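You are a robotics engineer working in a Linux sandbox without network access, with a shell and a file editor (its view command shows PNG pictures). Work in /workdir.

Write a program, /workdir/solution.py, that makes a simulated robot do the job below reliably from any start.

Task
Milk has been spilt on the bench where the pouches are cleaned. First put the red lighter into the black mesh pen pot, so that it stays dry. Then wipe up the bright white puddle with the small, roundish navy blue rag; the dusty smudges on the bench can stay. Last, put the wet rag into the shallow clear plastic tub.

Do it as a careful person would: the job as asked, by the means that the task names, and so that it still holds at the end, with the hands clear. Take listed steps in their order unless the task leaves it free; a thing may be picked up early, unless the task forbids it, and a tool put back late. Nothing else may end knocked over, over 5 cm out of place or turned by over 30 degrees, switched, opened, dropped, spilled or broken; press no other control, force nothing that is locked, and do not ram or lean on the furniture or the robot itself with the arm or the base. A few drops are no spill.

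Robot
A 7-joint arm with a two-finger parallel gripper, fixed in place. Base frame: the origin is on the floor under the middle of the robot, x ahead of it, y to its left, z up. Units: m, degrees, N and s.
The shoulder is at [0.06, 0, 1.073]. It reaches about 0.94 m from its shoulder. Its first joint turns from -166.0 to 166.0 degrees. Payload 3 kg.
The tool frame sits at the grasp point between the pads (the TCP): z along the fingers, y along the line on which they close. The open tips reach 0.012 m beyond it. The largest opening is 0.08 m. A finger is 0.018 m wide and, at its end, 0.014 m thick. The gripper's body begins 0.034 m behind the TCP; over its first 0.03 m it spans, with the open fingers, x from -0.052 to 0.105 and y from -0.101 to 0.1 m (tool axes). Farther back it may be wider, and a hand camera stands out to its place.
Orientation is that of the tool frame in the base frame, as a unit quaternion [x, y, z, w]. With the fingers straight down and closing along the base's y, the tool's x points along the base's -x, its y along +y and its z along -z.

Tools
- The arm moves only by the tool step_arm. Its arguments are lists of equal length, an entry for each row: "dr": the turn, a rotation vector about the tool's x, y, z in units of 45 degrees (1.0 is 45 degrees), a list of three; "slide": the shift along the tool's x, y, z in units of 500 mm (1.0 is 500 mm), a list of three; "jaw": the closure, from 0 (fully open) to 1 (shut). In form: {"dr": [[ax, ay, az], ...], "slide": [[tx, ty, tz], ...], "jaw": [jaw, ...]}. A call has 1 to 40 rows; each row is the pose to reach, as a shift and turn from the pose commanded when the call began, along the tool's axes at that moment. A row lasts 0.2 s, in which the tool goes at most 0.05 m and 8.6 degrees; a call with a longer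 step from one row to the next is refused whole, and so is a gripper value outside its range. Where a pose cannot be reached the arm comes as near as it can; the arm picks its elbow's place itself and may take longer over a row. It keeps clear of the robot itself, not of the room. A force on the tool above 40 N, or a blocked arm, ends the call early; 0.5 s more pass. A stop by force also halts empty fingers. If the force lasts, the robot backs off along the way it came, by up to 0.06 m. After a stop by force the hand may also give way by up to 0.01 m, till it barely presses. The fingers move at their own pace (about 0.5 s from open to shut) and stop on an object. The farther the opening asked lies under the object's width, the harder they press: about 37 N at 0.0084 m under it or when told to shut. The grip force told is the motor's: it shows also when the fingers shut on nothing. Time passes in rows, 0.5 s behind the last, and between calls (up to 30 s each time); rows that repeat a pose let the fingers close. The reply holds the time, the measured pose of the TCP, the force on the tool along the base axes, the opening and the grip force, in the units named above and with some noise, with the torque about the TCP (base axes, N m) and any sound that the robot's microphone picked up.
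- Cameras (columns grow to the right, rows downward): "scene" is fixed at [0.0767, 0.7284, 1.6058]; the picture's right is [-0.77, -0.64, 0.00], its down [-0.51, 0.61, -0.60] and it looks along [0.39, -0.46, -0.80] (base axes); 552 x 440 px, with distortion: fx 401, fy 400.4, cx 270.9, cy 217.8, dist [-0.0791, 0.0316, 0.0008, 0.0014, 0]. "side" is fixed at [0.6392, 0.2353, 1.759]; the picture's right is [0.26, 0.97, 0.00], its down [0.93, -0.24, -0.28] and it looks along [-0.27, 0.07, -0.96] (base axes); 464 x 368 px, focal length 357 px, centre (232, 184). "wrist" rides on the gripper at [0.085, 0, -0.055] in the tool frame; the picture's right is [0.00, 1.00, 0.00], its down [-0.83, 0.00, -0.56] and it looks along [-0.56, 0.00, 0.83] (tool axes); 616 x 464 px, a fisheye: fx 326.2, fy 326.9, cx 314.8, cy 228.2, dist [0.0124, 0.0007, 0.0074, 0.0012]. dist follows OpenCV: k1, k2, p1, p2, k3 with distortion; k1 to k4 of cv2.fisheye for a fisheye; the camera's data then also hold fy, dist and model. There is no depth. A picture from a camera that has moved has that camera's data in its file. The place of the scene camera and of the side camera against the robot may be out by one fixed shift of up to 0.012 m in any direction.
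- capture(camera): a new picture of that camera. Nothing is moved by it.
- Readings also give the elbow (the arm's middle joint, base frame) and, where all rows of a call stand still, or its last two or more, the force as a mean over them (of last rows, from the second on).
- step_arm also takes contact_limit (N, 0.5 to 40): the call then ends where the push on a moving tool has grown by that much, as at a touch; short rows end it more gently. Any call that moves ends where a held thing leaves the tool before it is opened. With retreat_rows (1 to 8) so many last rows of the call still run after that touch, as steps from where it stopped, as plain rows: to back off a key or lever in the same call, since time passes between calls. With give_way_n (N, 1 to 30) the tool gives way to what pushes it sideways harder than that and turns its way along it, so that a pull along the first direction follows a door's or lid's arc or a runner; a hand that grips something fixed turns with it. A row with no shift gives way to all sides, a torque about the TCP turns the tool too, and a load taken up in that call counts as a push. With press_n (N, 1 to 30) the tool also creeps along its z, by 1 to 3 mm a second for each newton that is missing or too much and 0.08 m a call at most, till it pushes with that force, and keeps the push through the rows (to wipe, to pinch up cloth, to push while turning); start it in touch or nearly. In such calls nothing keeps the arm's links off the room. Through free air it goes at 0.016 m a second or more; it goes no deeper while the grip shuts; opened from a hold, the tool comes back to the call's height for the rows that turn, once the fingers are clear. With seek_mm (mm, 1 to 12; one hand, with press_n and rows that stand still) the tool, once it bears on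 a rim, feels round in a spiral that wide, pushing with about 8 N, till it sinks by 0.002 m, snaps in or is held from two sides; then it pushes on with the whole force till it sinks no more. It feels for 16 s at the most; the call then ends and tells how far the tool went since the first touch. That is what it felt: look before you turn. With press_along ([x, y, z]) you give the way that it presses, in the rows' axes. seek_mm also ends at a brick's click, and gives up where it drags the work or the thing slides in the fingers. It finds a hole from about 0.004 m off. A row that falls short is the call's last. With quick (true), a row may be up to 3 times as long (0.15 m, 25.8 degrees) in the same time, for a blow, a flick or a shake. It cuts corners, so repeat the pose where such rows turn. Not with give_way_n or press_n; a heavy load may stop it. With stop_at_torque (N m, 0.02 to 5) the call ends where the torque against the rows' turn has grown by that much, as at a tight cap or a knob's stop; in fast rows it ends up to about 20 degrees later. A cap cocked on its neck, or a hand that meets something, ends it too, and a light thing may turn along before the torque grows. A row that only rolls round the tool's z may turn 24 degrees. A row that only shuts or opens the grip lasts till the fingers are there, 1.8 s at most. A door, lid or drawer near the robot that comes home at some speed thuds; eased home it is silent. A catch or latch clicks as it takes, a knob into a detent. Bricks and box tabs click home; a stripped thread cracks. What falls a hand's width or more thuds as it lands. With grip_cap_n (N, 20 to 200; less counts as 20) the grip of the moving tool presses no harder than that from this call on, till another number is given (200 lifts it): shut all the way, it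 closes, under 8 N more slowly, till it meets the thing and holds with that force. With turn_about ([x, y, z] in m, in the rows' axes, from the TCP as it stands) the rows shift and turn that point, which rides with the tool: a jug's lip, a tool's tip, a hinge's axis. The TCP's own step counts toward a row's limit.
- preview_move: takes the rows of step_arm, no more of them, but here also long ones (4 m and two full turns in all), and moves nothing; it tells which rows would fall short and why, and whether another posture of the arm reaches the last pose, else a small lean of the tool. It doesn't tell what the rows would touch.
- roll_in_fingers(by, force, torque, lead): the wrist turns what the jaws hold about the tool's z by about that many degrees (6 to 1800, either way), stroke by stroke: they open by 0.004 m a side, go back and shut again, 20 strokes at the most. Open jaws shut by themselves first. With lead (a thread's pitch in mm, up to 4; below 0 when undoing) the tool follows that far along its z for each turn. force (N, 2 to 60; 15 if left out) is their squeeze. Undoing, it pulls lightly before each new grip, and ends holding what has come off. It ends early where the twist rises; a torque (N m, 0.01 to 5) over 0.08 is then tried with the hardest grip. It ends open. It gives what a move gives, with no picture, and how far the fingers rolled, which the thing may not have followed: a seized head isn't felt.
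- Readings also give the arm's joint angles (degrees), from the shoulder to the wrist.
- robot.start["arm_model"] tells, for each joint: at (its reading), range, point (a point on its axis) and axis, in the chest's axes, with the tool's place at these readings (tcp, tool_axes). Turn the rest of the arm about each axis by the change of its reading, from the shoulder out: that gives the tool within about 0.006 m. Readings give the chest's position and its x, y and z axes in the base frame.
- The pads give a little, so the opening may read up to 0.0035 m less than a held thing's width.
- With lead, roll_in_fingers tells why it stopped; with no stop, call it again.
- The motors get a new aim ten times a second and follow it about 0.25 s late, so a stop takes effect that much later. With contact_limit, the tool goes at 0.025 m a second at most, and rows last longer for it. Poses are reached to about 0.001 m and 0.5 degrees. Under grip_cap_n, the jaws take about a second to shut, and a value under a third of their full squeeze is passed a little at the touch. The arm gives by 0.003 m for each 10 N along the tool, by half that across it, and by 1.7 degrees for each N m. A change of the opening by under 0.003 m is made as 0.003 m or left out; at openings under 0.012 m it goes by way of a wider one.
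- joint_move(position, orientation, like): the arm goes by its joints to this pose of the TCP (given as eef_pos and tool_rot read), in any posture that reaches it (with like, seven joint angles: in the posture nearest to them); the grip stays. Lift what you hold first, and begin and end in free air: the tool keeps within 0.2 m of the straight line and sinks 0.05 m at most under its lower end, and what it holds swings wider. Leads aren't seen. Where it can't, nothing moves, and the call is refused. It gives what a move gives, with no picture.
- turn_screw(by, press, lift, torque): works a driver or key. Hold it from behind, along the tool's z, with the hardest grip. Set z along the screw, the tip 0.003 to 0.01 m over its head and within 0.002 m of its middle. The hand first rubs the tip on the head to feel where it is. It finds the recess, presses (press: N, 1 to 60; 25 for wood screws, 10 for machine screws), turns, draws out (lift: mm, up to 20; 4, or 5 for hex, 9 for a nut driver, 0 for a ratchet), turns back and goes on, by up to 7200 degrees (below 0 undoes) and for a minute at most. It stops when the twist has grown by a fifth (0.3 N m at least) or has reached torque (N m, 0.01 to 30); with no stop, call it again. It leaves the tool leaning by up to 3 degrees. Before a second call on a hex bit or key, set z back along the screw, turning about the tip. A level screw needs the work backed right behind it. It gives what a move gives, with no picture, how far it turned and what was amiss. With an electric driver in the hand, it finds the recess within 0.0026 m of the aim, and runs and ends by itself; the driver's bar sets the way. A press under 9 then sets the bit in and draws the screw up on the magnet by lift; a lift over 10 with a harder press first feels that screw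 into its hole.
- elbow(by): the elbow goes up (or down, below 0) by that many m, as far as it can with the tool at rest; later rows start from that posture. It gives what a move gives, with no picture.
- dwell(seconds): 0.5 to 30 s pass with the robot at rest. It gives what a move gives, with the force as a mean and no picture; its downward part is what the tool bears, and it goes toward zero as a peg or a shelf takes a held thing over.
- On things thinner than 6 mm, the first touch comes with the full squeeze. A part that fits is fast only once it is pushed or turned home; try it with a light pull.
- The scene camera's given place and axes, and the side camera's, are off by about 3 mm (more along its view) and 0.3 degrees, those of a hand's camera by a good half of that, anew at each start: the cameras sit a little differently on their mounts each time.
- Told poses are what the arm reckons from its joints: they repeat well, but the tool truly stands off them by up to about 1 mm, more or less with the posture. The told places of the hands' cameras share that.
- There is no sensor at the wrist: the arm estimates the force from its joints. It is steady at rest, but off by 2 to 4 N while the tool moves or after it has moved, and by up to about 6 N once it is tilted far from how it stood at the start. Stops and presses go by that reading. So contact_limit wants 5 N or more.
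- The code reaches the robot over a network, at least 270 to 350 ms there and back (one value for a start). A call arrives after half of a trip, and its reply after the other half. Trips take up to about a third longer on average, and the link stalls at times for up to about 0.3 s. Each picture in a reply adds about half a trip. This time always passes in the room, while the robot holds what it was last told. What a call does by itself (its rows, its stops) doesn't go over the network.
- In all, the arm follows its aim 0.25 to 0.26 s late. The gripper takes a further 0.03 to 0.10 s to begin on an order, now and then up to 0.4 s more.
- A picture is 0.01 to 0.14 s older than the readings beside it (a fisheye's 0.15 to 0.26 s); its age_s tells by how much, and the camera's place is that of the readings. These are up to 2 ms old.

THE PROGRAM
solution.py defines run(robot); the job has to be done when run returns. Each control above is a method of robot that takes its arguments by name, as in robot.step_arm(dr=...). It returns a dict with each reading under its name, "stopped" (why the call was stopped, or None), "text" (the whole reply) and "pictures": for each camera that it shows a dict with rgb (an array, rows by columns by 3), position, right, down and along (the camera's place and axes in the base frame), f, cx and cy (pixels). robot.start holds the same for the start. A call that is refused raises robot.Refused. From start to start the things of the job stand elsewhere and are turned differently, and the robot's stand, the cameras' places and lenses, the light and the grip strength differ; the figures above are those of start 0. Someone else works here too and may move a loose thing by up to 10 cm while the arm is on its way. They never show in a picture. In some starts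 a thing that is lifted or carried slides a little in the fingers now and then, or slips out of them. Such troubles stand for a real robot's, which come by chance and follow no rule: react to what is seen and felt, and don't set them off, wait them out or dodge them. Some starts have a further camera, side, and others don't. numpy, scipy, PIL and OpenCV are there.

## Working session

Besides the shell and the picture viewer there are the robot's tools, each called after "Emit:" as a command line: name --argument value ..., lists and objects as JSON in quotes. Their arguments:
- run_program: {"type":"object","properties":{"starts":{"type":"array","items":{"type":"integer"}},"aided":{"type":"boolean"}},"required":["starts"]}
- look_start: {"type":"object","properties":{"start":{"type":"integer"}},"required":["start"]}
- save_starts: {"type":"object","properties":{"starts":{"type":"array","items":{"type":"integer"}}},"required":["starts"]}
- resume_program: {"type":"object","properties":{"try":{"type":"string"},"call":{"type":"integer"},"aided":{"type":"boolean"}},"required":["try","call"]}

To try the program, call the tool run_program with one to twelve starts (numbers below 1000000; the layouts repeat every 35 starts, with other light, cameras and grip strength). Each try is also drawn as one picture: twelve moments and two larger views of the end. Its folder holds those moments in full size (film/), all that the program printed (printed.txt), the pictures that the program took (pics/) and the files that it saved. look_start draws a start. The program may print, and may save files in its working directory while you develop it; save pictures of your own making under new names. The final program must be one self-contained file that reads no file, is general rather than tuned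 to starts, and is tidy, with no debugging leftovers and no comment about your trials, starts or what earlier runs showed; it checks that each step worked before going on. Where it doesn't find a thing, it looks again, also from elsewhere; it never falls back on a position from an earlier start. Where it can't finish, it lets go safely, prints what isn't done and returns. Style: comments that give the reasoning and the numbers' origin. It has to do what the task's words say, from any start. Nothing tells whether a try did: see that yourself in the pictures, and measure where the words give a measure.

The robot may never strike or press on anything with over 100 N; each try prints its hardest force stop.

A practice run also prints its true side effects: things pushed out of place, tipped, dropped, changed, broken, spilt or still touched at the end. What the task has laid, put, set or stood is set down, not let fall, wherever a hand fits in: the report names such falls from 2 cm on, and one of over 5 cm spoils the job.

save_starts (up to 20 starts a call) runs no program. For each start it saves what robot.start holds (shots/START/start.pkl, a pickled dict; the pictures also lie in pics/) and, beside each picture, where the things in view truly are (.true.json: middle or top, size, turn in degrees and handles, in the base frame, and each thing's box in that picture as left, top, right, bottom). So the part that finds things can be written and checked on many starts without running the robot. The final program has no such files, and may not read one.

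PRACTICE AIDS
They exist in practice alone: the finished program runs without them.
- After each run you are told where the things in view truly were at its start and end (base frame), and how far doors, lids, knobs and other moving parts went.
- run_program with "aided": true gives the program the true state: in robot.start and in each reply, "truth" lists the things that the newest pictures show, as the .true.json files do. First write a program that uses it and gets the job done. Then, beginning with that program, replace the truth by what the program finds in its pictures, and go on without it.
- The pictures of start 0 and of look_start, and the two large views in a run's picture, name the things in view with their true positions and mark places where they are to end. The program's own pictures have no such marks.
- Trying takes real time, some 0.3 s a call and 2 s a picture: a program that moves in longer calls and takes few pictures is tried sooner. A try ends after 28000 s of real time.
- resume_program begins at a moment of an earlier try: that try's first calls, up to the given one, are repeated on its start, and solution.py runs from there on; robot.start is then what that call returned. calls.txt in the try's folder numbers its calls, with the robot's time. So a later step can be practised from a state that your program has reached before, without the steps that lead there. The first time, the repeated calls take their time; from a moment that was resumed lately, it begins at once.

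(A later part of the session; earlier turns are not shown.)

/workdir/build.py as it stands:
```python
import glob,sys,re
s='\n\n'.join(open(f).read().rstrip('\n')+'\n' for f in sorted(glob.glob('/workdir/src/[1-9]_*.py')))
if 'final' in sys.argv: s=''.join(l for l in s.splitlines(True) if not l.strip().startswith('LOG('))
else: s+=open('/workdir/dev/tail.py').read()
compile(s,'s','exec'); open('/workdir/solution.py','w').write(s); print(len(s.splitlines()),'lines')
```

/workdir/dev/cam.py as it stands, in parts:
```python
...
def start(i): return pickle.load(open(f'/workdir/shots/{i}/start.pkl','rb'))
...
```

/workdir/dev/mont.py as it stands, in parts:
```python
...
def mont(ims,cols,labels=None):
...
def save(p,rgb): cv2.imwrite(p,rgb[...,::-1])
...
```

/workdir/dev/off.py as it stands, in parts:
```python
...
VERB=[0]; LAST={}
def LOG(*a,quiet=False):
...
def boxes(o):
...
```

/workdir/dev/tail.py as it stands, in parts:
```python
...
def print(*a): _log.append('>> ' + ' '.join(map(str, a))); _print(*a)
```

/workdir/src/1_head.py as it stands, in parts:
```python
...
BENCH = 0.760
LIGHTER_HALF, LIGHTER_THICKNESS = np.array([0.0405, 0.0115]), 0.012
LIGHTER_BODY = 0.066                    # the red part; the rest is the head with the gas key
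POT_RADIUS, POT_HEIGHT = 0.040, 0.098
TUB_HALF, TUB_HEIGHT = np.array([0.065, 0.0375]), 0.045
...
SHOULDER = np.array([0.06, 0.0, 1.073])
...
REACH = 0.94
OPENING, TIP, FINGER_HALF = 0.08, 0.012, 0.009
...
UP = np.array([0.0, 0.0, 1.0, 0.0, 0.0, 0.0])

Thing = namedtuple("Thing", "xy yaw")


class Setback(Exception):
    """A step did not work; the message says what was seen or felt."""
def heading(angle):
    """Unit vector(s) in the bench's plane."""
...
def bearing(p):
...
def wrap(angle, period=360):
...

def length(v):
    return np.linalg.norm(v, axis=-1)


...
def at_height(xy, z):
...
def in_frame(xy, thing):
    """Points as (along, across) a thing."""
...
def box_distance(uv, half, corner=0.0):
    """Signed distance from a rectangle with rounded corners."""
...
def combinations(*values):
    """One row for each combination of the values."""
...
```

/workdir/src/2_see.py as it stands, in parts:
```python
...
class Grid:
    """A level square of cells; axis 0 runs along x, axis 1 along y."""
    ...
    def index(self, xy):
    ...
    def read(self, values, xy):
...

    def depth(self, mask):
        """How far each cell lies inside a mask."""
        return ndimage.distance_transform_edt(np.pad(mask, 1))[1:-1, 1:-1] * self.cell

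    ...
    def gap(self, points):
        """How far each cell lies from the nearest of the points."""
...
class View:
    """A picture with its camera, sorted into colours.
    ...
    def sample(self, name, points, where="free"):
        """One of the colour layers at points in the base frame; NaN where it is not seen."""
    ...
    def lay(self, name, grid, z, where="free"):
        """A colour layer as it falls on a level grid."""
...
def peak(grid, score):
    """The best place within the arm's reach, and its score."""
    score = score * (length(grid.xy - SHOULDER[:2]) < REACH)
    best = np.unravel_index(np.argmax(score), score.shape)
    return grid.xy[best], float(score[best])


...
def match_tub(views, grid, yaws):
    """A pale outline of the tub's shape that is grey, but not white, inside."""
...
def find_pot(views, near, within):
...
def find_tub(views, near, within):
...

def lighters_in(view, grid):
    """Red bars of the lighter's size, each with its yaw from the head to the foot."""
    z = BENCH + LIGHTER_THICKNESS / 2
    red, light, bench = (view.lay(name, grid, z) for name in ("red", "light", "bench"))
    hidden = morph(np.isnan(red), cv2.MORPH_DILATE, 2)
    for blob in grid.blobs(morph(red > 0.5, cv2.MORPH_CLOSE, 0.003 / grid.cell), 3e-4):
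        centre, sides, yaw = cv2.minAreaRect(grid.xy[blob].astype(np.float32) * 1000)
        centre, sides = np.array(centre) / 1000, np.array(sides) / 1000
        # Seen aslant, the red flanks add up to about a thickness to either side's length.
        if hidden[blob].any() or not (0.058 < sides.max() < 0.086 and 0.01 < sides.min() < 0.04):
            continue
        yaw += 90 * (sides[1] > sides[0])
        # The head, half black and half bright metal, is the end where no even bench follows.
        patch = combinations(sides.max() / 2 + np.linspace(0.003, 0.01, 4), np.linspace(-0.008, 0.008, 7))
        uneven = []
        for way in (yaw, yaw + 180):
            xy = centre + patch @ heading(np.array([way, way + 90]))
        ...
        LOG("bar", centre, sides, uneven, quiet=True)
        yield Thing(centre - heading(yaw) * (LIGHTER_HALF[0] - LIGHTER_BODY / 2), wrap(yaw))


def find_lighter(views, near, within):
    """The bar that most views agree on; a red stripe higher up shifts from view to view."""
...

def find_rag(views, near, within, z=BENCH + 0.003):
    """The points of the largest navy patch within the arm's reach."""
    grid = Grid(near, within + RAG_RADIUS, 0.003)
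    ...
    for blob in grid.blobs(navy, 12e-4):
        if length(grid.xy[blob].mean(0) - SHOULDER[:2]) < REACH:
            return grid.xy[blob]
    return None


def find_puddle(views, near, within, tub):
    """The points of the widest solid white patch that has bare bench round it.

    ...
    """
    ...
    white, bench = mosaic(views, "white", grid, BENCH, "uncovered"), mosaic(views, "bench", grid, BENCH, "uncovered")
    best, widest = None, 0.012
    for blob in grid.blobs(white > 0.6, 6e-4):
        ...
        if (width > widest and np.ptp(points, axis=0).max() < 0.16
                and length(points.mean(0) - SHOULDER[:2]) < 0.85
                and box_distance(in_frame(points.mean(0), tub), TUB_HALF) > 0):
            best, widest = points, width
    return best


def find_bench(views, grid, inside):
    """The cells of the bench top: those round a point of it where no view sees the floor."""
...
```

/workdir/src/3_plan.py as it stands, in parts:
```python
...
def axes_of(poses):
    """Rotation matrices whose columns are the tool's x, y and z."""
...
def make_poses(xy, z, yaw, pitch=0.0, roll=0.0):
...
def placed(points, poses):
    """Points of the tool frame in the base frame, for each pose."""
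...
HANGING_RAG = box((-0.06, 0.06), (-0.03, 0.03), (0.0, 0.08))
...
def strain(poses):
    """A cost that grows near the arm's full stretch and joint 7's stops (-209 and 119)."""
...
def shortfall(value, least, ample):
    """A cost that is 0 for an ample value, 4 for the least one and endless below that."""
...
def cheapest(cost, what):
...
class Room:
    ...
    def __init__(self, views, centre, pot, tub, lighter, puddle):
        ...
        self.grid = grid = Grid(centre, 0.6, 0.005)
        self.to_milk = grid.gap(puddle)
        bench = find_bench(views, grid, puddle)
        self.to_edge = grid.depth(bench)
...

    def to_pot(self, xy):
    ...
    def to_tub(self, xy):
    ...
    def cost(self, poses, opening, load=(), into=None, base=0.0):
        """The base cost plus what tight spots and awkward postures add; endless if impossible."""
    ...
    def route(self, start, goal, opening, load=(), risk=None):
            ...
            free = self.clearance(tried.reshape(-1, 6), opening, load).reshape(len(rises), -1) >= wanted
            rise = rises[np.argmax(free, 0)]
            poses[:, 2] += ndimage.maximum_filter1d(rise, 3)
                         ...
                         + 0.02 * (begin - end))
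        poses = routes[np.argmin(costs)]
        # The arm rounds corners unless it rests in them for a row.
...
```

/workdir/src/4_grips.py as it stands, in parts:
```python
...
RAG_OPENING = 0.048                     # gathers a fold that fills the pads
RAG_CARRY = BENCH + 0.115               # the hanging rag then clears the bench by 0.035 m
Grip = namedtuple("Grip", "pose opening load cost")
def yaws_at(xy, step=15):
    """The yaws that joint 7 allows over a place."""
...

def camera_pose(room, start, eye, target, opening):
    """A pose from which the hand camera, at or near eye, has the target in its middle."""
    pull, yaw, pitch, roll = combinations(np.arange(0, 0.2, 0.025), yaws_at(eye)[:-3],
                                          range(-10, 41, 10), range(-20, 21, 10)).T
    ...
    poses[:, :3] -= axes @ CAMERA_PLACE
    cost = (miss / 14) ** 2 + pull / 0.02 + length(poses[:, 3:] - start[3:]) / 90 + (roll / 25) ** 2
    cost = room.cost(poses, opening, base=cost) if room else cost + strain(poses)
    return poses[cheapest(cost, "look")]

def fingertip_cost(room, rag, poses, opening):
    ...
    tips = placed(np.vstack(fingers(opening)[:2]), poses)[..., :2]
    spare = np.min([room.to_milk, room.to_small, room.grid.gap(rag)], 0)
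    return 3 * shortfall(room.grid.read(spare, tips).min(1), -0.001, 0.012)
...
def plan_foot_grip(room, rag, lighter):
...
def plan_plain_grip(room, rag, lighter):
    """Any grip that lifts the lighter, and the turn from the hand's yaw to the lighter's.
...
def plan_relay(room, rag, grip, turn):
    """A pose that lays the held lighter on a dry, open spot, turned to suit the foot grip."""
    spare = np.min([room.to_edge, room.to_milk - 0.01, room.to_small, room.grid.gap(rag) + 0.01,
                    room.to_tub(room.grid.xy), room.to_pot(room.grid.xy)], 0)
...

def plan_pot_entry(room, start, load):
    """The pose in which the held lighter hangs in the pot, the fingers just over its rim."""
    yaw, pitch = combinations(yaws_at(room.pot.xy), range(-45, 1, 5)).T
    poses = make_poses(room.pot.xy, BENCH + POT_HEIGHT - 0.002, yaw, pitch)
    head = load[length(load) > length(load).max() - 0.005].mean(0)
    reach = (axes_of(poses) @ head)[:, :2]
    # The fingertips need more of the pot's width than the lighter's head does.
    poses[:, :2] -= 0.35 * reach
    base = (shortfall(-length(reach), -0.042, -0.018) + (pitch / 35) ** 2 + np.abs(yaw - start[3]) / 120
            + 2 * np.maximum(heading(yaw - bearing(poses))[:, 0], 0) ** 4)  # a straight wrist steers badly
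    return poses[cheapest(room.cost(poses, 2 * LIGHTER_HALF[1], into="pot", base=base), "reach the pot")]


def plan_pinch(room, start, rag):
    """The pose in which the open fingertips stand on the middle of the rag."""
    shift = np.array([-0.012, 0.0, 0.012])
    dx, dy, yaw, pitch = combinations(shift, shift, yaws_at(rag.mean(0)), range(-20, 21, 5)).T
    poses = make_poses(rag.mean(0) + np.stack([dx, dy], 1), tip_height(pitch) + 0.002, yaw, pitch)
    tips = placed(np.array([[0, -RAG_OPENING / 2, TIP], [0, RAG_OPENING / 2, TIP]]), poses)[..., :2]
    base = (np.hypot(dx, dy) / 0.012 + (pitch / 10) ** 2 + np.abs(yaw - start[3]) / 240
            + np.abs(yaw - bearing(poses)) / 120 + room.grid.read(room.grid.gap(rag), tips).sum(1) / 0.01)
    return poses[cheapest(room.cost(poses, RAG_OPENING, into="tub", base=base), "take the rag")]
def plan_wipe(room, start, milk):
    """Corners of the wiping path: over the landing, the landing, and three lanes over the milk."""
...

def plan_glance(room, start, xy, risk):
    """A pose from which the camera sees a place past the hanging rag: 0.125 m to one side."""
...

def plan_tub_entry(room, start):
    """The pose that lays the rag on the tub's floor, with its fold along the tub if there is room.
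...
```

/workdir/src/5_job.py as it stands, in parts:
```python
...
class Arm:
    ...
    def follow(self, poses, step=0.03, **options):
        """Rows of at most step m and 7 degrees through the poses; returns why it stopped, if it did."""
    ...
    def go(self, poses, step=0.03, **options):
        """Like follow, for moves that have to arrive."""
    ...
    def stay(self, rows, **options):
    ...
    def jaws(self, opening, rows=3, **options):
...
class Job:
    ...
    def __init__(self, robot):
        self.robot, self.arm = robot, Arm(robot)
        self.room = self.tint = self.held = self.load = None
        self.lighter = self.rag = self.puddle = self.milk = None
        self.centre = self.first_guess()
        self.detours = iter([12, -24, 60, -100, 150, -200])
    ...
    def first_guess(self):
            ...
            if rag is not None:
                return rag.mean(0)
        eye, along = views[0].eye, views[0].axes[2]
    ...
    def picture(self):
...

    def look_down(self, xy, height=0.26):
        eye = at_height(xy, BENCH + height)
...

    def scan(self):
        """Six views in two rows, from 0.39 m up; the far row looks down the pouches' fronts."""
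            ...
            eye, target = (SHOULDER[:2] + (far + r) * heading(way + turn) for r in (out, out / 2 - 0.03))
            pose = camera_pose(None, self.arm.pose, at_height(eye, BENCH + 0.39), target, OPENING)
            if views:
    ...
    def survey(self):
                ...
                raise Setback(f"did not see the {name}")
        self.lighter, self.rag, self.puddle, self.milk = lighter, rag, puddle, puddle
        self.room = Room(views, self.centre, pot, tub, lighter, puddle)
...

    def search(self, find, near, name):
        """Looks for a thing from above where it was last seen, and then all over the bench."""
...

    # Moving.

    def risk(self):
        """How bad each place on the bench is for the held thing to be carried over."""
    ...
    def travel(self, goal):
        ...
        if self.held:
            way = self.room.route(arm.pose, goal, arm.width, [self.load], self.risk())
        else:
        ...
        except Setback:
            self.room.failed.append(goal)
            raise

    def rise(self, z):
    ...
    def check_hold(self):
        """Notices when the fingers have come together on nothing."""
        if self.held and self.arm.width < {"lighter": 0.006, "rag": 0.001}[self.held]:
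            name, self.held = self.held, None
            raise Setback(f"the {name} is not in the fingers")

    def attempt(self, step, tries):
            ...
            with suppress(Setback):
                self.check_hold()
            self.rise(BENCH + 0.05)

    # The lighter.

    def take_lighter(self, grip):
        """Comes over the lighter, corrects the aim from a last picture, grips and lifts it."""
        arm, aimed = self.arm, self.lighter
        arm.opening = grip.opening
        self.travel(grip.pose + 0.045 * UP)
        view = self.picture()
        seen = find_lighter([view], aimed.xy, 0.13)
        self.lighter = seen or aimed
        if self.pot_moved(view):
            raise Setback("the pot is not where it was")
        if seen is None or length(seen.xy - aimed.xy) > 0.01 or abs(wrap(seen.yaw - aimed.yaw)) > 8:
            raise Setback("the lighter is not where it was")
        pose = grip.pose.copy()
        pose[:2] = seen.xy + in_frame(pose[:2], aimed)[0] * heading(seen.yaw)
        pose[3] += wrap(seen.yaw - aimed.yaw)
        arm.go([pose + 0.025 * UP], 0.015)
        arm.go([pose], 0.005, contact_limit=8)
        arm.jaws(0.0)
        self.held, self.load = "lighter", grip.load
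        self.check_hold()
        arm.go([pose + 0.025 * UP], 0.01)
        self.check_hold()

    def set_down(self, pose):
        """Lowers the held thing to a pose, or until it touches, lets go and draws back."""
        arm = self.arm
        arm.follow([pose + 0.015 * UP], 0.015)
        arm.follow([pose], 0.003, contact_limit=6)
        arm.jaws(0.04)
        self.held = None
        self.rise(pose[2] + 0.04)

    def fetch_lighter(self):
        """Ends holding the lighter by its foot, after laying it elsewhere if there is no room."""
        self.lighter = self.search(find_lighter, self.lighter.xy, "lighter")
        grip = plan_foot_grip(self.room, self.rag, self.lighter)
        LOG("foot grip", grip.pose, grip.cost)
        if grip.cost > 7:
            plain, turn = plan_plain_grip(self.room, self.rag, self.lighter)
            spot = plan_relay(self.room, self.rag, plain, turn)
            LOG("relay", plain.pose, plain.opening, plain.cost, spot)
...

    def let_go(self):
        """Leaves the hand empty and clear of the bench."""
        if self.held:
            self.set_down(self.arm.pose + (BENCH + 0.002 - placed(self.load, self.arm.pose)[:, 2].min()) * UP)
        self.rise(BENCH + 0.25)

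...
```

View /workdir/dev/a.png

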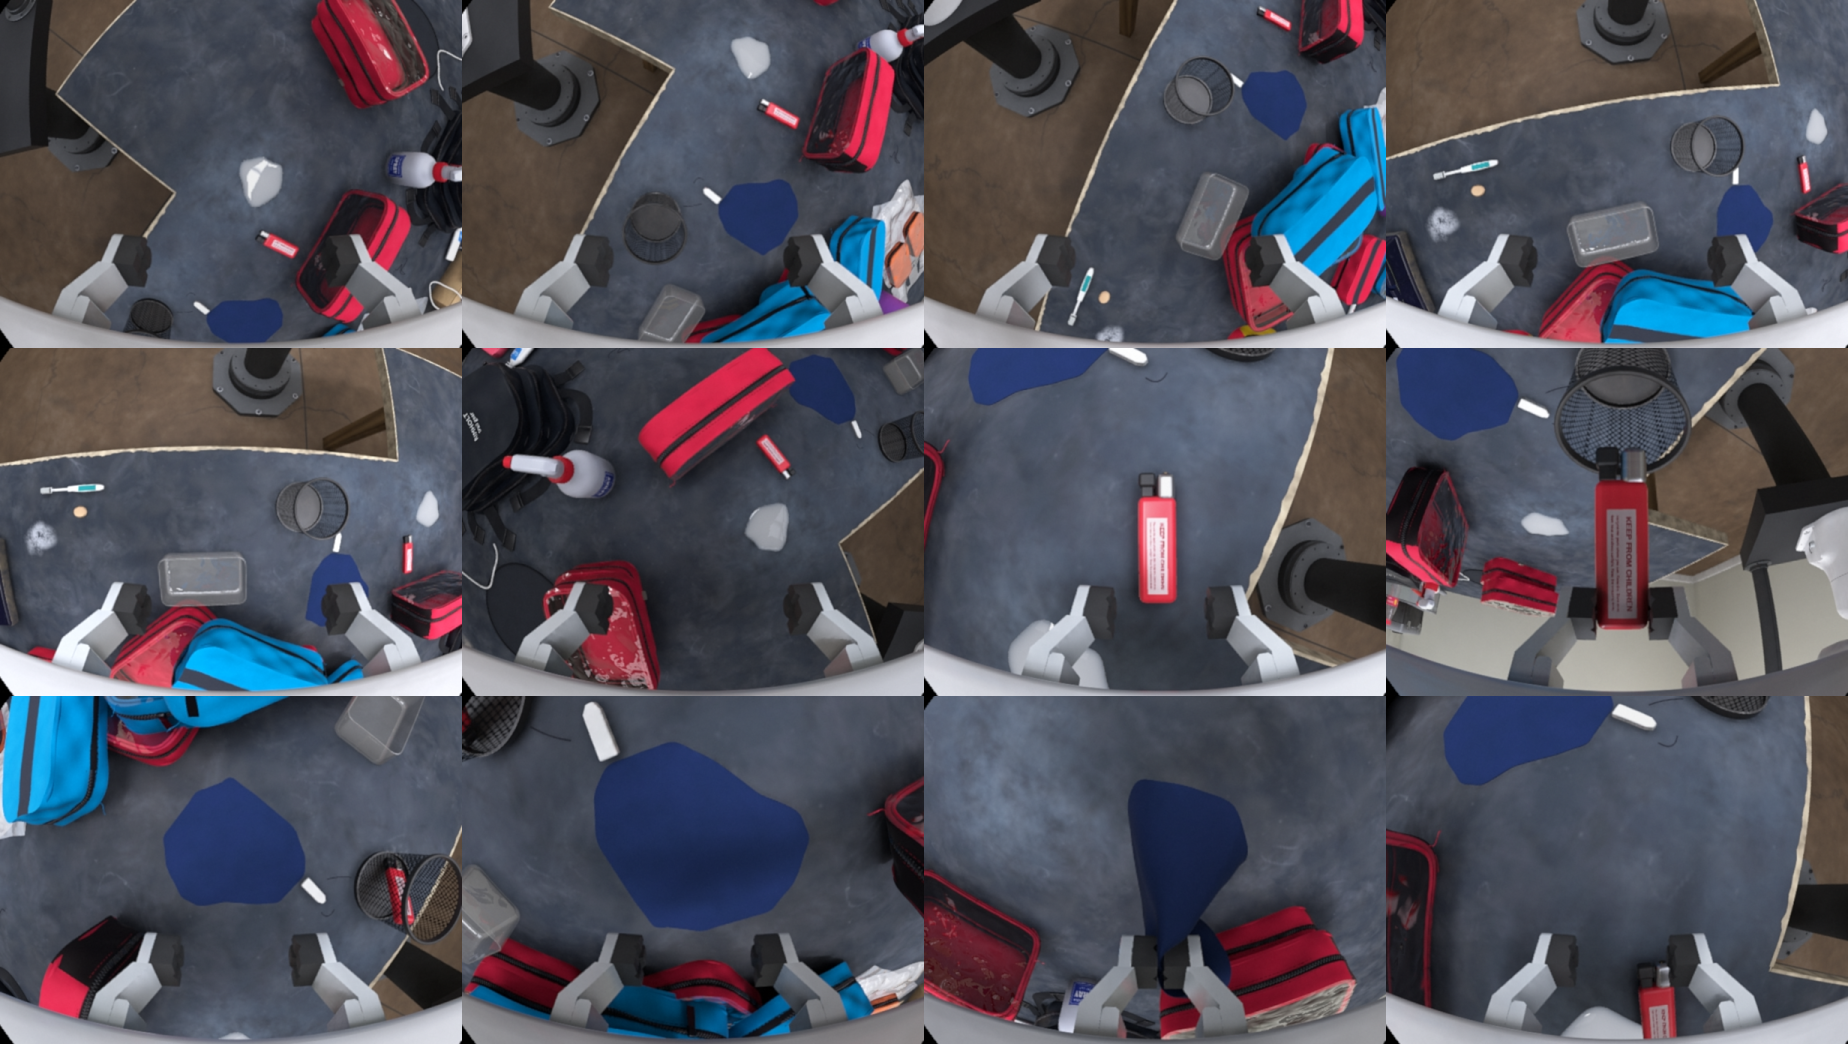

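```bash
cd /workdir; python - <<'E'
def edit(f,pairs):
    s=open(f).read()
    for p in pairs:
        if len(p)==2:
            assert s.count(p[0])==1,(f,p[0],s.count(p[0])); s=s.replace(p[0],p[1])
        else:
            a=s.index(p[0]); b=s.index(p[1],a) if p[1] else len(s); s=s[:a]+p[2]+s[b:]
    open(f,'w').write(s)
import inspect
open('dev/ed.py','w').write('''def edit(f,pairs):
    f='/workdir/src/'+f; s=open(f).read()
    for p in pairs:
        if len(p)==2:
            assert s.count(p[0])==1,(f,p[0],s.count(p[0])); s=s.replace(p[0],p[1])
        else:
            a=s.index(p[0]); b=s.index(p[1],a+1) if p[1] else len(s); s=s[:a]+p[2]+s[b:]
    open(f,'w').write(s)
''')
edit('src/1_head.py',[('Thing = namedtuple("Thing", "xy yaw")\n','Thing = namedtuple("Thing", "xy yaw")\nPatch = namedtuple("Patch", "xy points")\n'),
('def length(v):','''def within_reach(xy):
    """The ring between the robot's own stand and its full stretch."""
    return (0.35 < length(xy - SHOULDER[:2])) & (length(xy - SHOULDER[:2]) < REACH)


def length(v):''')])
edit('src/2_see.py',[
('score = score * (length(grid.xy - SHOULDER[:2]) < REACH)','score = score * within_reach(grid.xy)'),
('        # Seen aslant, the red flanks','        # The head, half black','''        # Seen aslant, the top and the flanks stick out past the outline at mid height.
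        ways = heading(np.array([yaw, yaw + 90]))
        ends = (ways @ (centre - view.eye[:2]))[:, None] + sides[:, None] * [-0.5, 0.5]
        ends += np.abs(ends) * [0.5, -0.5] * LIGHTER_THICKNESS / (view.eye[2] - z)
        centre, sides = view.eye[:2] + ends.mean(1) @ ways, ends[:, 1] - ends[:, 0]
        if hidden[blob].any() or abs(sides.max() - LIGHTER_BODY) > 0.01 or not 0.008 < sides.min() < 0.032:
            continue
        yaw += 90 * (sides[1] > sides[0])
'''),
('"""The points of the largest navy patch','"""The largest navy patch'),
('''        if length(grid.xy[blob].mean(0) - SHOULDER[:2]) < REACH:
            return grid.xy[blob]
''','''        if within_reach(grid.patch(blob).xy):
            return grid.patch(blob)
'''),
('"""The points of the widest solid','"""The widest solid'),
('''                and length(points.mean(0) - SHOULDER[:2]) < 0.85
''','''                and within_reach(points).all()
'''),
('best, widest = points, width','best, widest = grid.patch(blob), width'),
('best, widest = None, 0.012','best, widest = None, 0.018'),
('    def depth(self, mask):','''    def patch(self, mask):
        return Patch(self.xy[mask].mean(0), self.xy[mask])

    def depth(self, mask):'''),
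])
edit('src/3_plan.py',[
('grid.gap(puddle)','grid.gap(puddle.points)'),('find_bench(views, grid, puddle)','find_bench(views, grid, puddle.points)'),
('            rise = rises[np.argmax(free, 0)]','        poses = routes[np.argmin','''            # Each height is reached one pose early, by a ramp of at most 0.03 m a pose.
            needed = ndimage.maximum_filter1d(poses[:, 2] + rises[np.argmax(free, 0)], 3)
            poses[:, 2] = (needed - 0.03 * (count - 1) * np.abs(s - s.T)).max(1)
            routes.append(poses)
            costs.append(poses[:, 2].max() + poses[:, 2].mean() + 0.01 * np.minimum(strain(poses), 50).max()
                         + (0.03 if load else 0.5) * (begin - end))
'''),
])
edit('src/4_grips.py',[
('def camera_pose(room, start, eye, target, opening):','def camera_pose(room, start, eye, target, load=()):'),
('yaws_at(eye)[:-3]','yaws_at(eye)'),
('length(poses[:, 3:] - start[3:]) / 90','length(poses[:, 3:] - start[3:]) / 60'),
('room.cost(poses, opening, base=cost) if room','room.cost(poses, OPENING, load, base=cost) if room'),
('room.to_small, room.grid.gap(rag)], 0)','room.to_small, room.grid.gap(rag.points)], 0)'),
('room.grid.gap(rag) + 0.01','room.grid.gap(rag.points) + 0.01'),
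('def plan_pot_entry','def plan_pinch','''def plan_pot_entry(room, start, load):
    """The poses with the held lighter's head over the pot's middle, and with the fingertips in it.

    The fingertips have only 6 mm of play in the rim, so they go in at its very middle. The
    head may then hang up to 0.026 m aside.
    """
    yaw, pitch = combinations(yaws_at(room.pot.xy), range(-54, 1, 3)).T
    poses = make_poses(room.pot.xy, BENCH + POT_HEIGHT, yaw, pitch)
    head = axes_of(poses) @ load[length(load) > length(load).max() - 0.005].mean(0)
    poses[:, :2] -= (axes_of(poses) @ [0, 0, 0.003])[:, :2]
    base = (shortfall(-length(head[:, :2]), -0.026, -0.012) + (pitch / 30) ** 2 + np.abs(yaw - start[3]) / 120
            + 2 * np.maximum(heading(yaw - bearing(poses))[:, 0], 0) ** 4)  # a straight wrist steers badly
    k = cheapest(room.cost(poses, 2 * LIGHTER_HALF[1], into="pot", base=base), "reach the pot")
    return poses[k] + 0.028 * UP - np.pad(head[k], (0, 3)), poses[k]


'''),
('yaws_at(rag.mean(0))','yaws_at(rag.xy)'),('make_poses(rag.mean(0) +','make_poses(rag.xy +'),('room.grid.gap(rag), tips','room.grid.gap(rag.points), tips'),
('def plan_glance','def plan_tub_entry','''def plan_glance(room, start, xy, top, risk):
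    """A pose from which the camera sees a place past the hanging rag.

    The rag hides 20 degrees to either side and the picture ends at 54, so the place is put
    at 38 degrees: 0.15 m aside from 0.19 m above.
    """
    side, yaw, pitch = combinations([-0.15, 0.15], yaws_at(xy), [-10, 0, 10]).T
    poses = make_poses(xy + side[:, None] * heading(yaw + 90), top + 0.135, yaw, pitch)
    base = (length(poses[:, :2] - start[:2]) / 0.1 + np.abs(yaw - start[3]) / 60 + np.abs(pitch) / 10
            + room.grid.read(risk, poses[:, :2]) / 3)
    return poses[cheapest(room.cost(poses, 0.0, [HANGING_RAG], base=base), "look past the rag")]


def plan_put_aside(room, start, taken, risk):
    """A pose that lays the held thing on a harmless spot, just as it lay when it was taken."""
    shift = np.arange(-0.3, 0.31, 0.04)
    options = combinations(start[0] + shift, start[1] + shift, yaws_at(start, 30))
    poses = make_poses(options[:, :2], taken[2], options[:, 2], taken[4])
    base = (room.grid.read(risk, options[:, :2]) + length(options[:, :2] - start[:2]) / 0.1
            + np.abs(options[:, 2] - start[3]) / 120)
    return poses[cheapest(room.cost(poses, 0.04, base=base), "put down what it holds")]


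'''),
])
edit('src/5_job.py',[
('        self.room = self.tint = self.held','        self.centre = self.first','''        self.room = self.tint = self.lighter = self.rag = self.puddle = self.milk = None
        self.held = self.grip = None
        self.lost = set()       # the things that are no longer where they were last seen
'''),
('                return rag.mean(0)','                return rag.xy'),
('    def look_down(','    def scan(','''    def look_at(self, xy, top=BENCH):
        """A picture of a place: from 0.26 m straight above, or past the rag if that is held."""
        if self.held == "rag":
            self.travel(plan_glance(self.room, self.arm.pose, xy, top, self.risk()))
        else:
            load = [self.grip.load] if self.held else []
            self.travel(camera_pose(self.room, self.arm.pose, at_height(xy, BENCH + 0.26), xy, load))
        if not self.held and self.arm.opening < OPENING:
            self.arm.jaws(OPENING, 1)   # so that the fingers hide less
        return self.picture()

'''),
('at_height(eye, BENCH + 0.39), target, OPENING)','at_height(eye, BENCH + 0.39), target)'),
('lighter, rag, puddle, puddle','lighter, rag, puddle, puddle.points'),
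('    def search(','    # Moving.','''    def search(self, name, find, near, top=BENCH):
        """Looks for a thing where it was last seen, then round about, then all over the bench."""
        for aim in [near, *(near + 0.08 * heading(bearing(near) + np.array([100, -100])))]:
            thing = find([self.look_at(aim, top)], near, 0.2)
            if thing:
                break
        else:
            thing = find(self.scan(), self.centre, 0.55)
        if not thing:
            raise Setback(f"did not see the {name}")
        if length(thing.xy - aim) > 0.04:
            thing = find([self.look_at(thing.xy, top)], thing.xy, 0.05) or thing
        self.lost.discard(name)
        return thing

    def missing(self, name):
        self.lost.add(name)
        return Setback(f"the {name} is not where it was")

    def mind_pot(self, view):
        """Stops short of going down if the picture shows that the pot has been moved."""
        pot = find_pot([view], self.room.pot.xy, 0.12)
        if pot and length(pot.xy - self.room.pot.xy) > 0.015:
            self.room.pot = pot
            raise self.missing("pot")

'''),
('[self.load], self.risk()','[self.grip.load], self.risk()'),
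('''            self.room.failed.append(goal)
            raise
''','''            self.check_hold()
            self.room.failed.append(goal)
            raise
        self.check_hold()
'''),
('''            name, self.held = self.held, None
''','''            name, self.held = self.held, None
            self.lost.add(name)
'''),
('    def take_lighter(','    def let_go(','''    def take_lighter(self, grip):
        """Comes over the lighter, corrects the aim from a last picture, grips and lifts it."""
        arm, aimed = self.arm, self.lighter
        arm.opening = grip.opening
        self.travel(grip.pose + 0.045 * UP)
        view = self.picture()
        self.mind_pot(view)
        seen = find_lighter([view], aimed.xy, 0.03)
        if not seen or length(seen.xy - aimed.xy) > 0.012 or abs(wrap(seen.yaw - aimed.yaw)) > 8:
            raise self.missing("lighter")
        pose = grip.pose.copy()
        pose[:2] = seen.xy + in_frame(pose[:2], aimed)[0] * heading(seen.yaw)
        pose[3] += wrap(seen.yaw - aimed.yaw)
        self.lost.add("lighter")
        arm.go([pose + 0.025 * UP], 0.015)
        arm.go([pose], 0.005, contact_limit=8)
        arm.jaws(0.0)
        self.held, self.grip = "lighter", grip
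        self.check_hold()
        arm.go([pose + 0.025 * UP], 0.01)

    def set_down(self, pose):
        """Lowers the held thing to a pose, or until it touches, lets go and draws back."""
        self.travel(pose + 0.025 * UP)
        self.arm.follow([pose], 0.004, contact_limit=6)
        self.arm.jaws(0.04)
        self.held = None
        self.rise(pose[2] + 0.04)

    def fetch_lighter(self):
        """Ends holding the lighter by its foot, after laying it elsewhere if there is no room."""
        grip = plan_foot_grip(self.room, self.rag, self.lighter)
        LOG("foot grip", grip.pose, grip.cost)
        if grip.cost > 7:
            plain, turn = plan_plain_grip(self.room, self.rag, self.lighter)
            spot = plan_relay(self.room, self.rag, plain, turn)
            LOG("relay", plain.pose, plain.opening, plain.cost, spot)
            self.take_lighter(plain)
            self.set_down(spot)
            self.lighter = self.search("lighter", find_lighter, spot[:2])
            grip = plan_foot_grip(self.room, self.rag, self.lighter)
        if not np.isfinite(grip.cost):
            raise Setback("found no room for the hand at the lighter's foot")
        self.take_lighter(grip)

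    def lower_into_pot(self):
        arm, room = self.arm, self.room
        over, inside = plan_pot_entry(room, arm.pose, self.grip.load)
        LOG("entry", inside)
        self.travel(over)
        # This view is too slanting to aim by, but it shows whether the pot is still there.
        seen = find_pot([self.picture()], room.pot.xy, 0.02)
        if not seen or length(seen.xy - room.pot.xy) > 0.008:
            raise self.missing("pot")
        arm.follow([inside], 0.005, contact_limit=6)
        self.check_hold()
        if arm.pose[2] > inside[2] + 0.012:
            arm.follow([over], 0.015)
            self.lost.add("pot")
            raise Setback("the hand met something on its way into the pot")
        # Open, the fingers could jam in the rim and lift the pot, so they narrow again first.
        width = arm.width
        arm.jaws(width + 0.007)
        self.held = None
        arm.jaws(width + 0.003, 1)
        self.rise(inside[2] + 0.06)

    def lighter_in_pot(self):
        room = self.room
        view = self.look_at(room.pot.xy)
        pot = find_pot([view], room.pot.xy, 0.03)
        if not pot:
            raise self.missing("pot")
        room.pot, grid = pot, Grid(pot.xy, POT_RADIUS, 0.001)
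        red = (view.lay("red", grid, BENCH + POT_HEIGHT / 2) > 0.5) & (room.to_pot(grid.xy) < 0)
        LOG("red in pot", red.sum())
        return red.sum() * grid.cell ** 2 > 1e-4

    def stow_lighter(self):
        room, last = self.room, self.arm.pose[:2]
        if "pot" in self.lost:
            room.pot = self.search("pot", find_pot, room.pot.xy)
        if not self.held:
            if "lighter" in self.lost:
                if room.to_pot(last) < 0.07 and self.lighter_in_pot():
                    return
                self.lighter = self.search("lighter", find_lighter, last)
            self.fetch_lighter()
        self.lower_into_pot()
        if not self.lighter_in_pot():
            raise Setback("the lighter is not to be seen in the pot")

    # The rag.

    def take_rag(self):
        """Stands the open fingertips on the rag and gathers a fold between them."""
        arm = self.arm
        if "rag" in self.lost:
            self.rag = self.search("rag", find_rag, arm.pose[:2])
        pose = plan_pinch(self.room, arm.pose, self.rag)
        arm.opening = RAG_OPENING
        self.travel(pose + 0.07 * UP)
        view = self.picture()
        self.mind_pot(view)
        seen = find_rag([view], self.rag.xy, 0.12)
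        LOG("rag", self.rag.xy, seen and seen.xy, pose)
        if not seen or length(seen.xy - self.rag.xy) > 0.02:
            raise self.missing("rag")
        self.lost.add("rag")
        arm.go([pose + 0.015 * UP], 0.02)
        arm.follow([pose + 0.003 * UP], 0.004, contact_limit=6)
        arm.stay(5, press_n=6)
        arm.jaws(0.0, 2, press_n=6)
        self.held, self.grip = "rag", Grip(pose, RAG_OPENING, HANGING_RAG, 0.0)
        self.rise(RAG_CARRY)
        self.check_hold()

    def milk_left(self):
        grid = Grid(self.puddle.xy, 0.1, 0.001)
        white = self.look_at(self.puddle.xy).lay("white", grid, BENCH, "uncovered")
        near = grid.gap(self.puddle.points)
        LOG("milk", (white > 0.5)[near < 0.02].sum(), np.isnan(white)[near < 0.003].mean())
        blobs = grid.blobs((white > 0.5) & (near < 0.02), 6e-6)
        return grid.xy[np.any(blobs, 0)] if blobs else None

    def wipe(self):
        arm = self.arm
        if not self.held:
            self.take_rag()
        over, landing, *lanes = plan_wipe(self.room, arm.pose, self.milk)
        self.travel(over + (RAG_CARRY - over[2]) * UP)
        arm.follow([landing + 0.007 * UP], 0.015)
        arm.stay(5, press_n=5)
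        stopped = arm.follow([pose + (arm.pose[2] - pose[2]) * UP for pose in lanes], 0.015, press_n=5)
        self.rise(RAG_CARRY)
        self.check_hold()
        left = self.milk_left()
        if left is not None:
            self.milk = left
            raise Setback("some milk is left" + (f" ({stopped})" if stopped else ""))

    def rag_in_tub(self):
        room = self.room
        view = self.look_at(room.tub.xy)
        tub = find_tub([view], room.tub.xy, 0.12)
        rag = find_rag([view], room.tub.xy, 0.12, BENCH + TUB_HEIGHT)
        LOG("in tub", tub, rag and (np.mean(room.to_tub(rag.points) < 0.004), room.to_tub(rag.points).max()))
        return rag and np.mean(room.to_tub(rag.points) < 0.004) > 0.9

    def stow_rag(self):
        arm, room = self.arm, self.room
        if not self.held:
            self.take_rag()
        room.tub = self.search("tub", find_tub, room.tub.xy, BENCH + TUB_HEIGHT)
        entry = plan_tub_entry(room, arm.pose)
        LOG("tub entry", entry)
        self.travel(entry + (RAG_CARRY + TUB_HEIGHT - 0.015 - entry[2]) * UP)
        LOG("hover tub", find_tub([self.picture()], room.tub.xy, 0.03))
        arm.follow([entry + 0.04 * UP], 0.012)
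        arm.follow([entry], 0.005, contact_limit=6)
        arm.jaws(0.024)
        self.held = None
        self.rise(RAG_CARRY)
        if not self.rag_in_tub():
            raise Setback("the rag does not lie within the tub")

'''),
('''            self.set_down(self.arm.pose + (BENCH + 0.002 - placed(self.load, self.arm.pose)[:, 2].min()) * UP)
''','''            with suppress(Setback, self.robot.Refused):
                self.set_down(plan_put_aside(self.room, self.arm.pose, self.grip.pose, self.risk()))
'''),
])
E
python build.py
cat > dev/replay.py <<'E'
from off import *
class End(Exception): pass
class Fake:
    class Refused(Exception): pass
    def __init__(s,run):
        s.start,s.calls=pickle.load(open(glob.glob(f'/workdir/runs/{run}/rec.pkl')[0],'rb')); s.i=0
    def __getattr__(s,n):
        def f(**k):
            if s.i>=len(s.calls) or s.calls[s.i][0]!=n: raise End(s.i,n)
            s.i+=1; return s.calls[s.i-1][2]
        return f
def views(run,tint=True):
    """{call number: (View, last reading, truth)}"""
    r=Fake(run); out={}; last=r.start; T={}; t=None
    for i,(n,k,o) in enumerate(r.calls,1):
        if not isinstance(o,dict): continue
        T=T|{x['name']:x for x in o.get('truth',[])}
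        if 'eef_pos' in o: last=o
        if n=='capture' and 'wrist' in o['pictures']:
            out[i]=(View(o['pictures']['wrist'],t,boxes(last)),last,T)
            if len(out)==6 and tint: t=np.median([v[0].tint for v in out.values()],0)
    return out
E
cd dev; python - <<'E'
from replay import *
VERB[0]=1
for run in ('009_start0','009_start51'):
    W=views(run); V=[w[0] for w in list(W.values())[:6]]
    print(match_tub(V,Grid([.55,.55],.63,.003),range(0,180,6))); find_tub(V,np.array([.55,.55]),.55)
    for i,(v,o,T) in list(W.items())[:30]:
        if 'gas lighter' in T and T['gas lighter']['centre'][2]<.77:
            LAST.clear(); c=np.array(T['gas lighter']['centre'][:2]); l=find_lighter([v],c,.03)
            print(i,l and (np.round(in_frame(l.xy,Thing(c,T['gas lighter']['yaw']))*1000,1),round(wrap(l.yaw-T['gas lighter']['yaw'])),LAST['bar'][0][1],np.round(LAST['bar'][0][2],2)))
E
```

```text
1229 lines
(Thing(xy=array([0.658, 0.184]), yaw=36.0), 0.7039226293563843)
    tub Thing(xy=array([0.659, 0.185]), yaw=38.0) 0.786980390548706
2 (array([ 2.2, -2.3]), 1, array([0.066 , 0.0203]), array([ 0.4 , -0.21], dtype=float32))
4 (array([ 2.8, -1.4]), 0, array([0.0671, 0.0225]), array([ 0.46, -0.27], dtype=float32))
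6 (array([ 1.3, -2. ]), 0, array([0.0664, 0.0253]), array([ 0.49, -0.22], dtype=float32))
8 (array([ 1. , -2.2]), 1, array([0.0683, 0.0231]), array([ 0.66, -0.27], dtype=float32))
10 (array([ 0.5, -1.9]), 0, array([0.0633, 0.0254]), array([ 0.56, -0.09], dtype=float32))
12 None
14 (array([-1.1, -1.8]), 1, array([0.0681, 0.0244]), array([ 0.65, -0.27], dtype=float32))
17 None
19 (array([-0.6,  2.8]), 0, array([0.0649, 0.0245]), array([ 0.52, -0.18], dtype=float32))
21 (array([-3.5, -2.1]), 0, array([0.0704, 0.023 ]), array([ 0.45, -0.14], dtype=float32))
32 (array([ 0.2, -1. ]), 0, array([0.0677, 0.0239]), array([ 0.58, -0.26], dtype=float32))
34 (array([-1.1,  2.7]), 0, array([0.0229, 0.0652]), array([-0.23,  0.57], dtype=float32))
(Thing(xy=array([0.7  , 0.367]), yaw=138.0), 0.5738072395324707)
    tub Thing(xy=array([0.699, 0.367]), yaw=136.0) 0.593009352684021
2 (array([ 0.8, -1.4]), 0, array([0.0652, 0.0248]), array([-0.08,  0.51], dtype=float32))
4 (array([ 0.4, -0.8]), 0, array([0.066 , 0.0237]), array([-0.1 ,  0.51], dtype=float32))
6 (array([ 0.3, -0.9]), -1, array([0.0652, 0.022 ]), array([-0.05,  0.47], dtype=float32))
8 (array([ 0.3, -1.8]), -2, array([0.0662, 0.0203]), array([-0.1 ,  0.44], dtype=float32))
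10 (array([ 1.2, -1.5]), -1, array([0.066 , 0.0199]), array([-0.1 ,  0.44], dtype=float32))
12 (array([-0.7, -0.6]), 0, array([0.069 , 0.0238]), array([-0.25,  0.56], dtype=float32))
14 (array([-1.1, -0.1]), 0, array([0.0678, 0.0247]), array([-0.2 ,  0.55], dtype=float32))
17 (array([ 3.5, -0.5]), 0, array([0.064 , 0.0237]), array([0.54, 0.63], dtype=float32))
25 (array([-1.1,  0.6]), -1, array([0.0676, 0.0247]), array([-0.23,  0.54], dtype=float32))
27 (array([0.3, 0.2]), 0, array([0.0636, 0.0232]), array([0.17, 0.65], dtype=float32))
38 (array([-0.1,  0.3]), 1, array([0.0249, 0.0673]), array([-0.27,  0.57], dtype=float32))
40 None
42 None
45 (array([16.6,  6.6]), 165, array([0.0188, 0.0649]), array([ 0.06, -0.22], dtype=float32))
47 (array([0.3, 0.2]), 2, array([0.0228, 0.0629]), array([0.13, 0.54], dtype=float32))
49 None
51 None
53 None
55 (array([-0.7,  1.6]), 0, array([0.0226, 0.0688]), array([0.24, 0.59], dtype=float32))
58 (array([-2.2,  0.8]), 0, array([0.0231, 0.0646]), array([0.29, 0.47], dtype=float32))
69 (array([-0.6,  1.4]), -1, array([0.0249, 0.0676]), array([-0.24,  0.54], dtype=float32))
71 (array([0.5, 1. ]), -1, array([0.0234, 0.0667]), array([-0.19,  0.58], dtype=float32))
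```

```bash
cd /workdir/dev; python - <<'E'
from replay import *
W=views('009_start51'); ims=[];L=[]
for i in (17,42,45,47,49,51,53,55,58,2):
    v,o,T=W[i]; c=np.array(T['gas lighter']['centre'][:2])
    im=top(v.picture,c[0]-.07,c[0]+.07,c[1]-.07,c[1]+.07,.766,.0004)
    m=top(v.picture|{'rgb':np.dstack([v.red*255,(~v.free)*160,v.bench*120]).astype(np.uint8)},c[0]-.07,c[0]+.07,c[1]-.07,c[1]+.07,.766,.0004)
    ims.append(np.vstack([im,m]));L.append(i)
save('a.png',cv2.resize(mont(ims,5,L),None,fx=.8,fy=.8,interpolation=cv2.INTER_AREA))
E
```

```text
(no output)
```

View /workdir/dev/a.png

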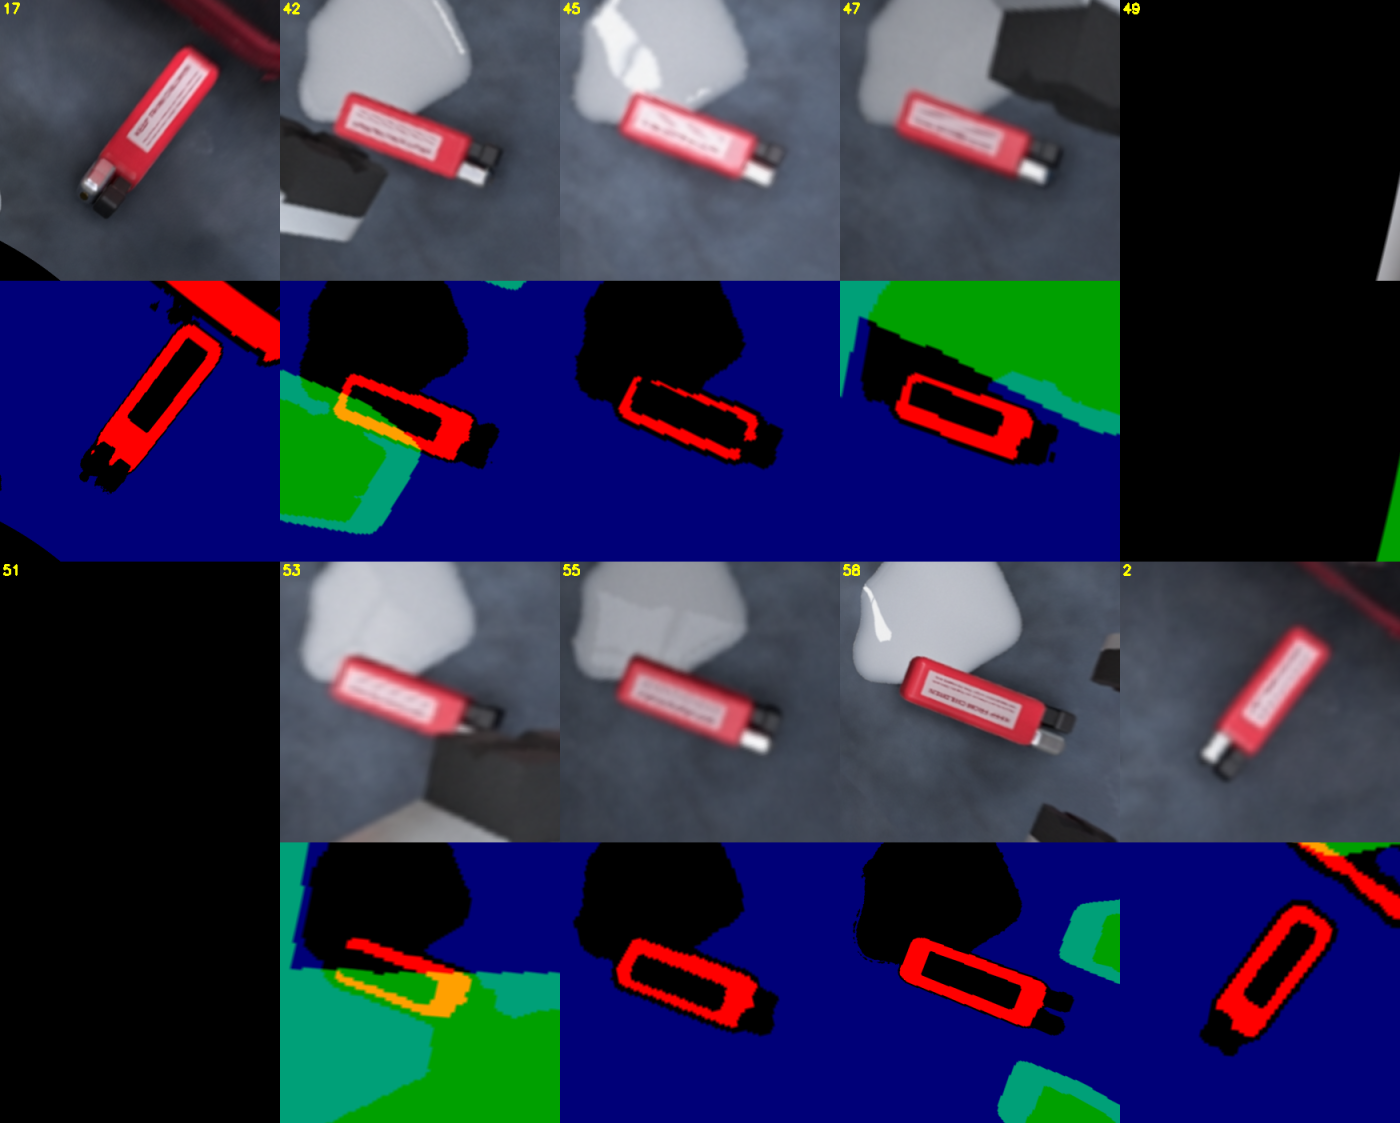

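```bash
cd /workdir/dev; python - <<'E'
from ed import edit
edit('2_see.py',[
('''    red, light, bench = (view.lay(name, grid, z) for name in ("red", "light", "bench"))
''','''    red = view.lay("red", grid, z)
'''),
('        # The head, half black','        yield Thing(centre','''        yaw = min(yaw, yaw + 180, key=lambda way: likeness_to_head(view, Thing(centre, way)))
        LOG("bar", centre, sides, likeness_to_head(view, Thing(centre, yaw + 180)) - likeness_to_head(view, Thing(centre, yaw)), quiet=True)
'''),
('def lighters_in(','''def likeness_to_head(view, end):
    """How much one end of the lighter's body looks like its head.

    A black key and a metal hood lie side by side beyond that end, and the pale label stops
    short of it.
    """
    def light(along, across):
        xy = end.xy + combinations(along, across) @ heading(np.array([end.yaw, end.yaw + 90]))
        return np.nan_to_num(view.sample("light", at_height(xy, BENCH + LIGHTER_THICKNESS))).mean()

    dark, bright = sorted(light([0.037, 0.04, 0.043], [side * 0.004, side * 0.007]) for side in (-1, 1))
    return min(-dark, 0.4) + min(bright - dark, 1) / 2 - 2 * light([0.021, 0.023, 0.025], [-0.003, 0, 0.003])


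def lighters_in('''),
('def find_rag(','''def lighter_is_at(view, lighter):
    """Whether red runs along both sides of the place where the lighter should be."""
    grid = Grid(lighter.xy, 0.05, 0.001)
    red = in_frame(grid.xy[view.lay("red", grid, BENCH + LIGHTER_THICKNESS) > 0.5], lighter)
    red = red[box_distance(red, LIGHTER_HALF) < 0.006]
    if len(red) * grid.cell ** 2 < 3e-4:
        return False
    low, high = np.percentile(red, [1, 99], axis=0)
    LOG("lighter at", low, high)
    return high[0] - low[0] > LIGHTER_BODY - 0.01 and high[0] > 0.033 and abs(low[1] + high[1]) < 0.011


def find_rag('''),
])
edit('5_job.py',[
('    def take_lighter(','        arm.go([pose + 0.025 * UP], 0.015)','''    def take_lighter(self, grip):
        """Comes over the lighter, makes sure that it is still there, grips and lifts it."""
        arm, pose = self.arm, grip.pose
        arm.opening = grip.opening
        self.travel(pose + 0.045 * UP)
        view = self.picture()
        self.mind_pot(view)
        if not lighter_is_at(view, self.lighter):
            raise self.missing("lighter")
        self.lost.add("lighter")
''')])
E
python - <<'E'
from replay import *
D=[]
for run in ('009_start0','009_start51'):
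    D+=[(run,i,v,T) for i,(v,o,T) in list(views(run).items())[:30] if 'gas lighter' in T and T['gas lighter']['centre'][2]<.77]
for f in sorted(glob.glob('../runs/007_start*/survey.pkl')):
    st,V,T=survey(f); D+=[(f[8:20],i,v,T) for i,v in enumerate(V)]
M=[];E=[]
for run,i,v,T in D:
    LAST.clear(); t=Thing(np.array(T['gas lighter']['centre'][:2]),T['gas lighter']['yaw']); l=find_lighter([v],t.xy,.03)
    if l:
        M.append(LAST['bar'][0][2]*(1 if abs(wrap(l.yaw-t.yaw))<90 else -1)); E.append(in_frame(l.xy,t))
        if not lighter_is_at(v,t): print(run,i,LAST.get('lighter at'))
print(len(D),len(M),np.sort(M)[:12],np.median(M),np.mean(E,0),np.std(E,0),np.abs(E).max(0))
E
cd ..; python build.py
```

```text
106 86 [0.2643 0.3154 0.4468 0.5027 0.519  0.5325 0.601  0.6371 0.6584 0.6771 0.6971 0.734 ] 1.2142605 [-0.0001  0.0001] [0.0018 0.0024] [0.0068 0.0106]
1245 lines
```

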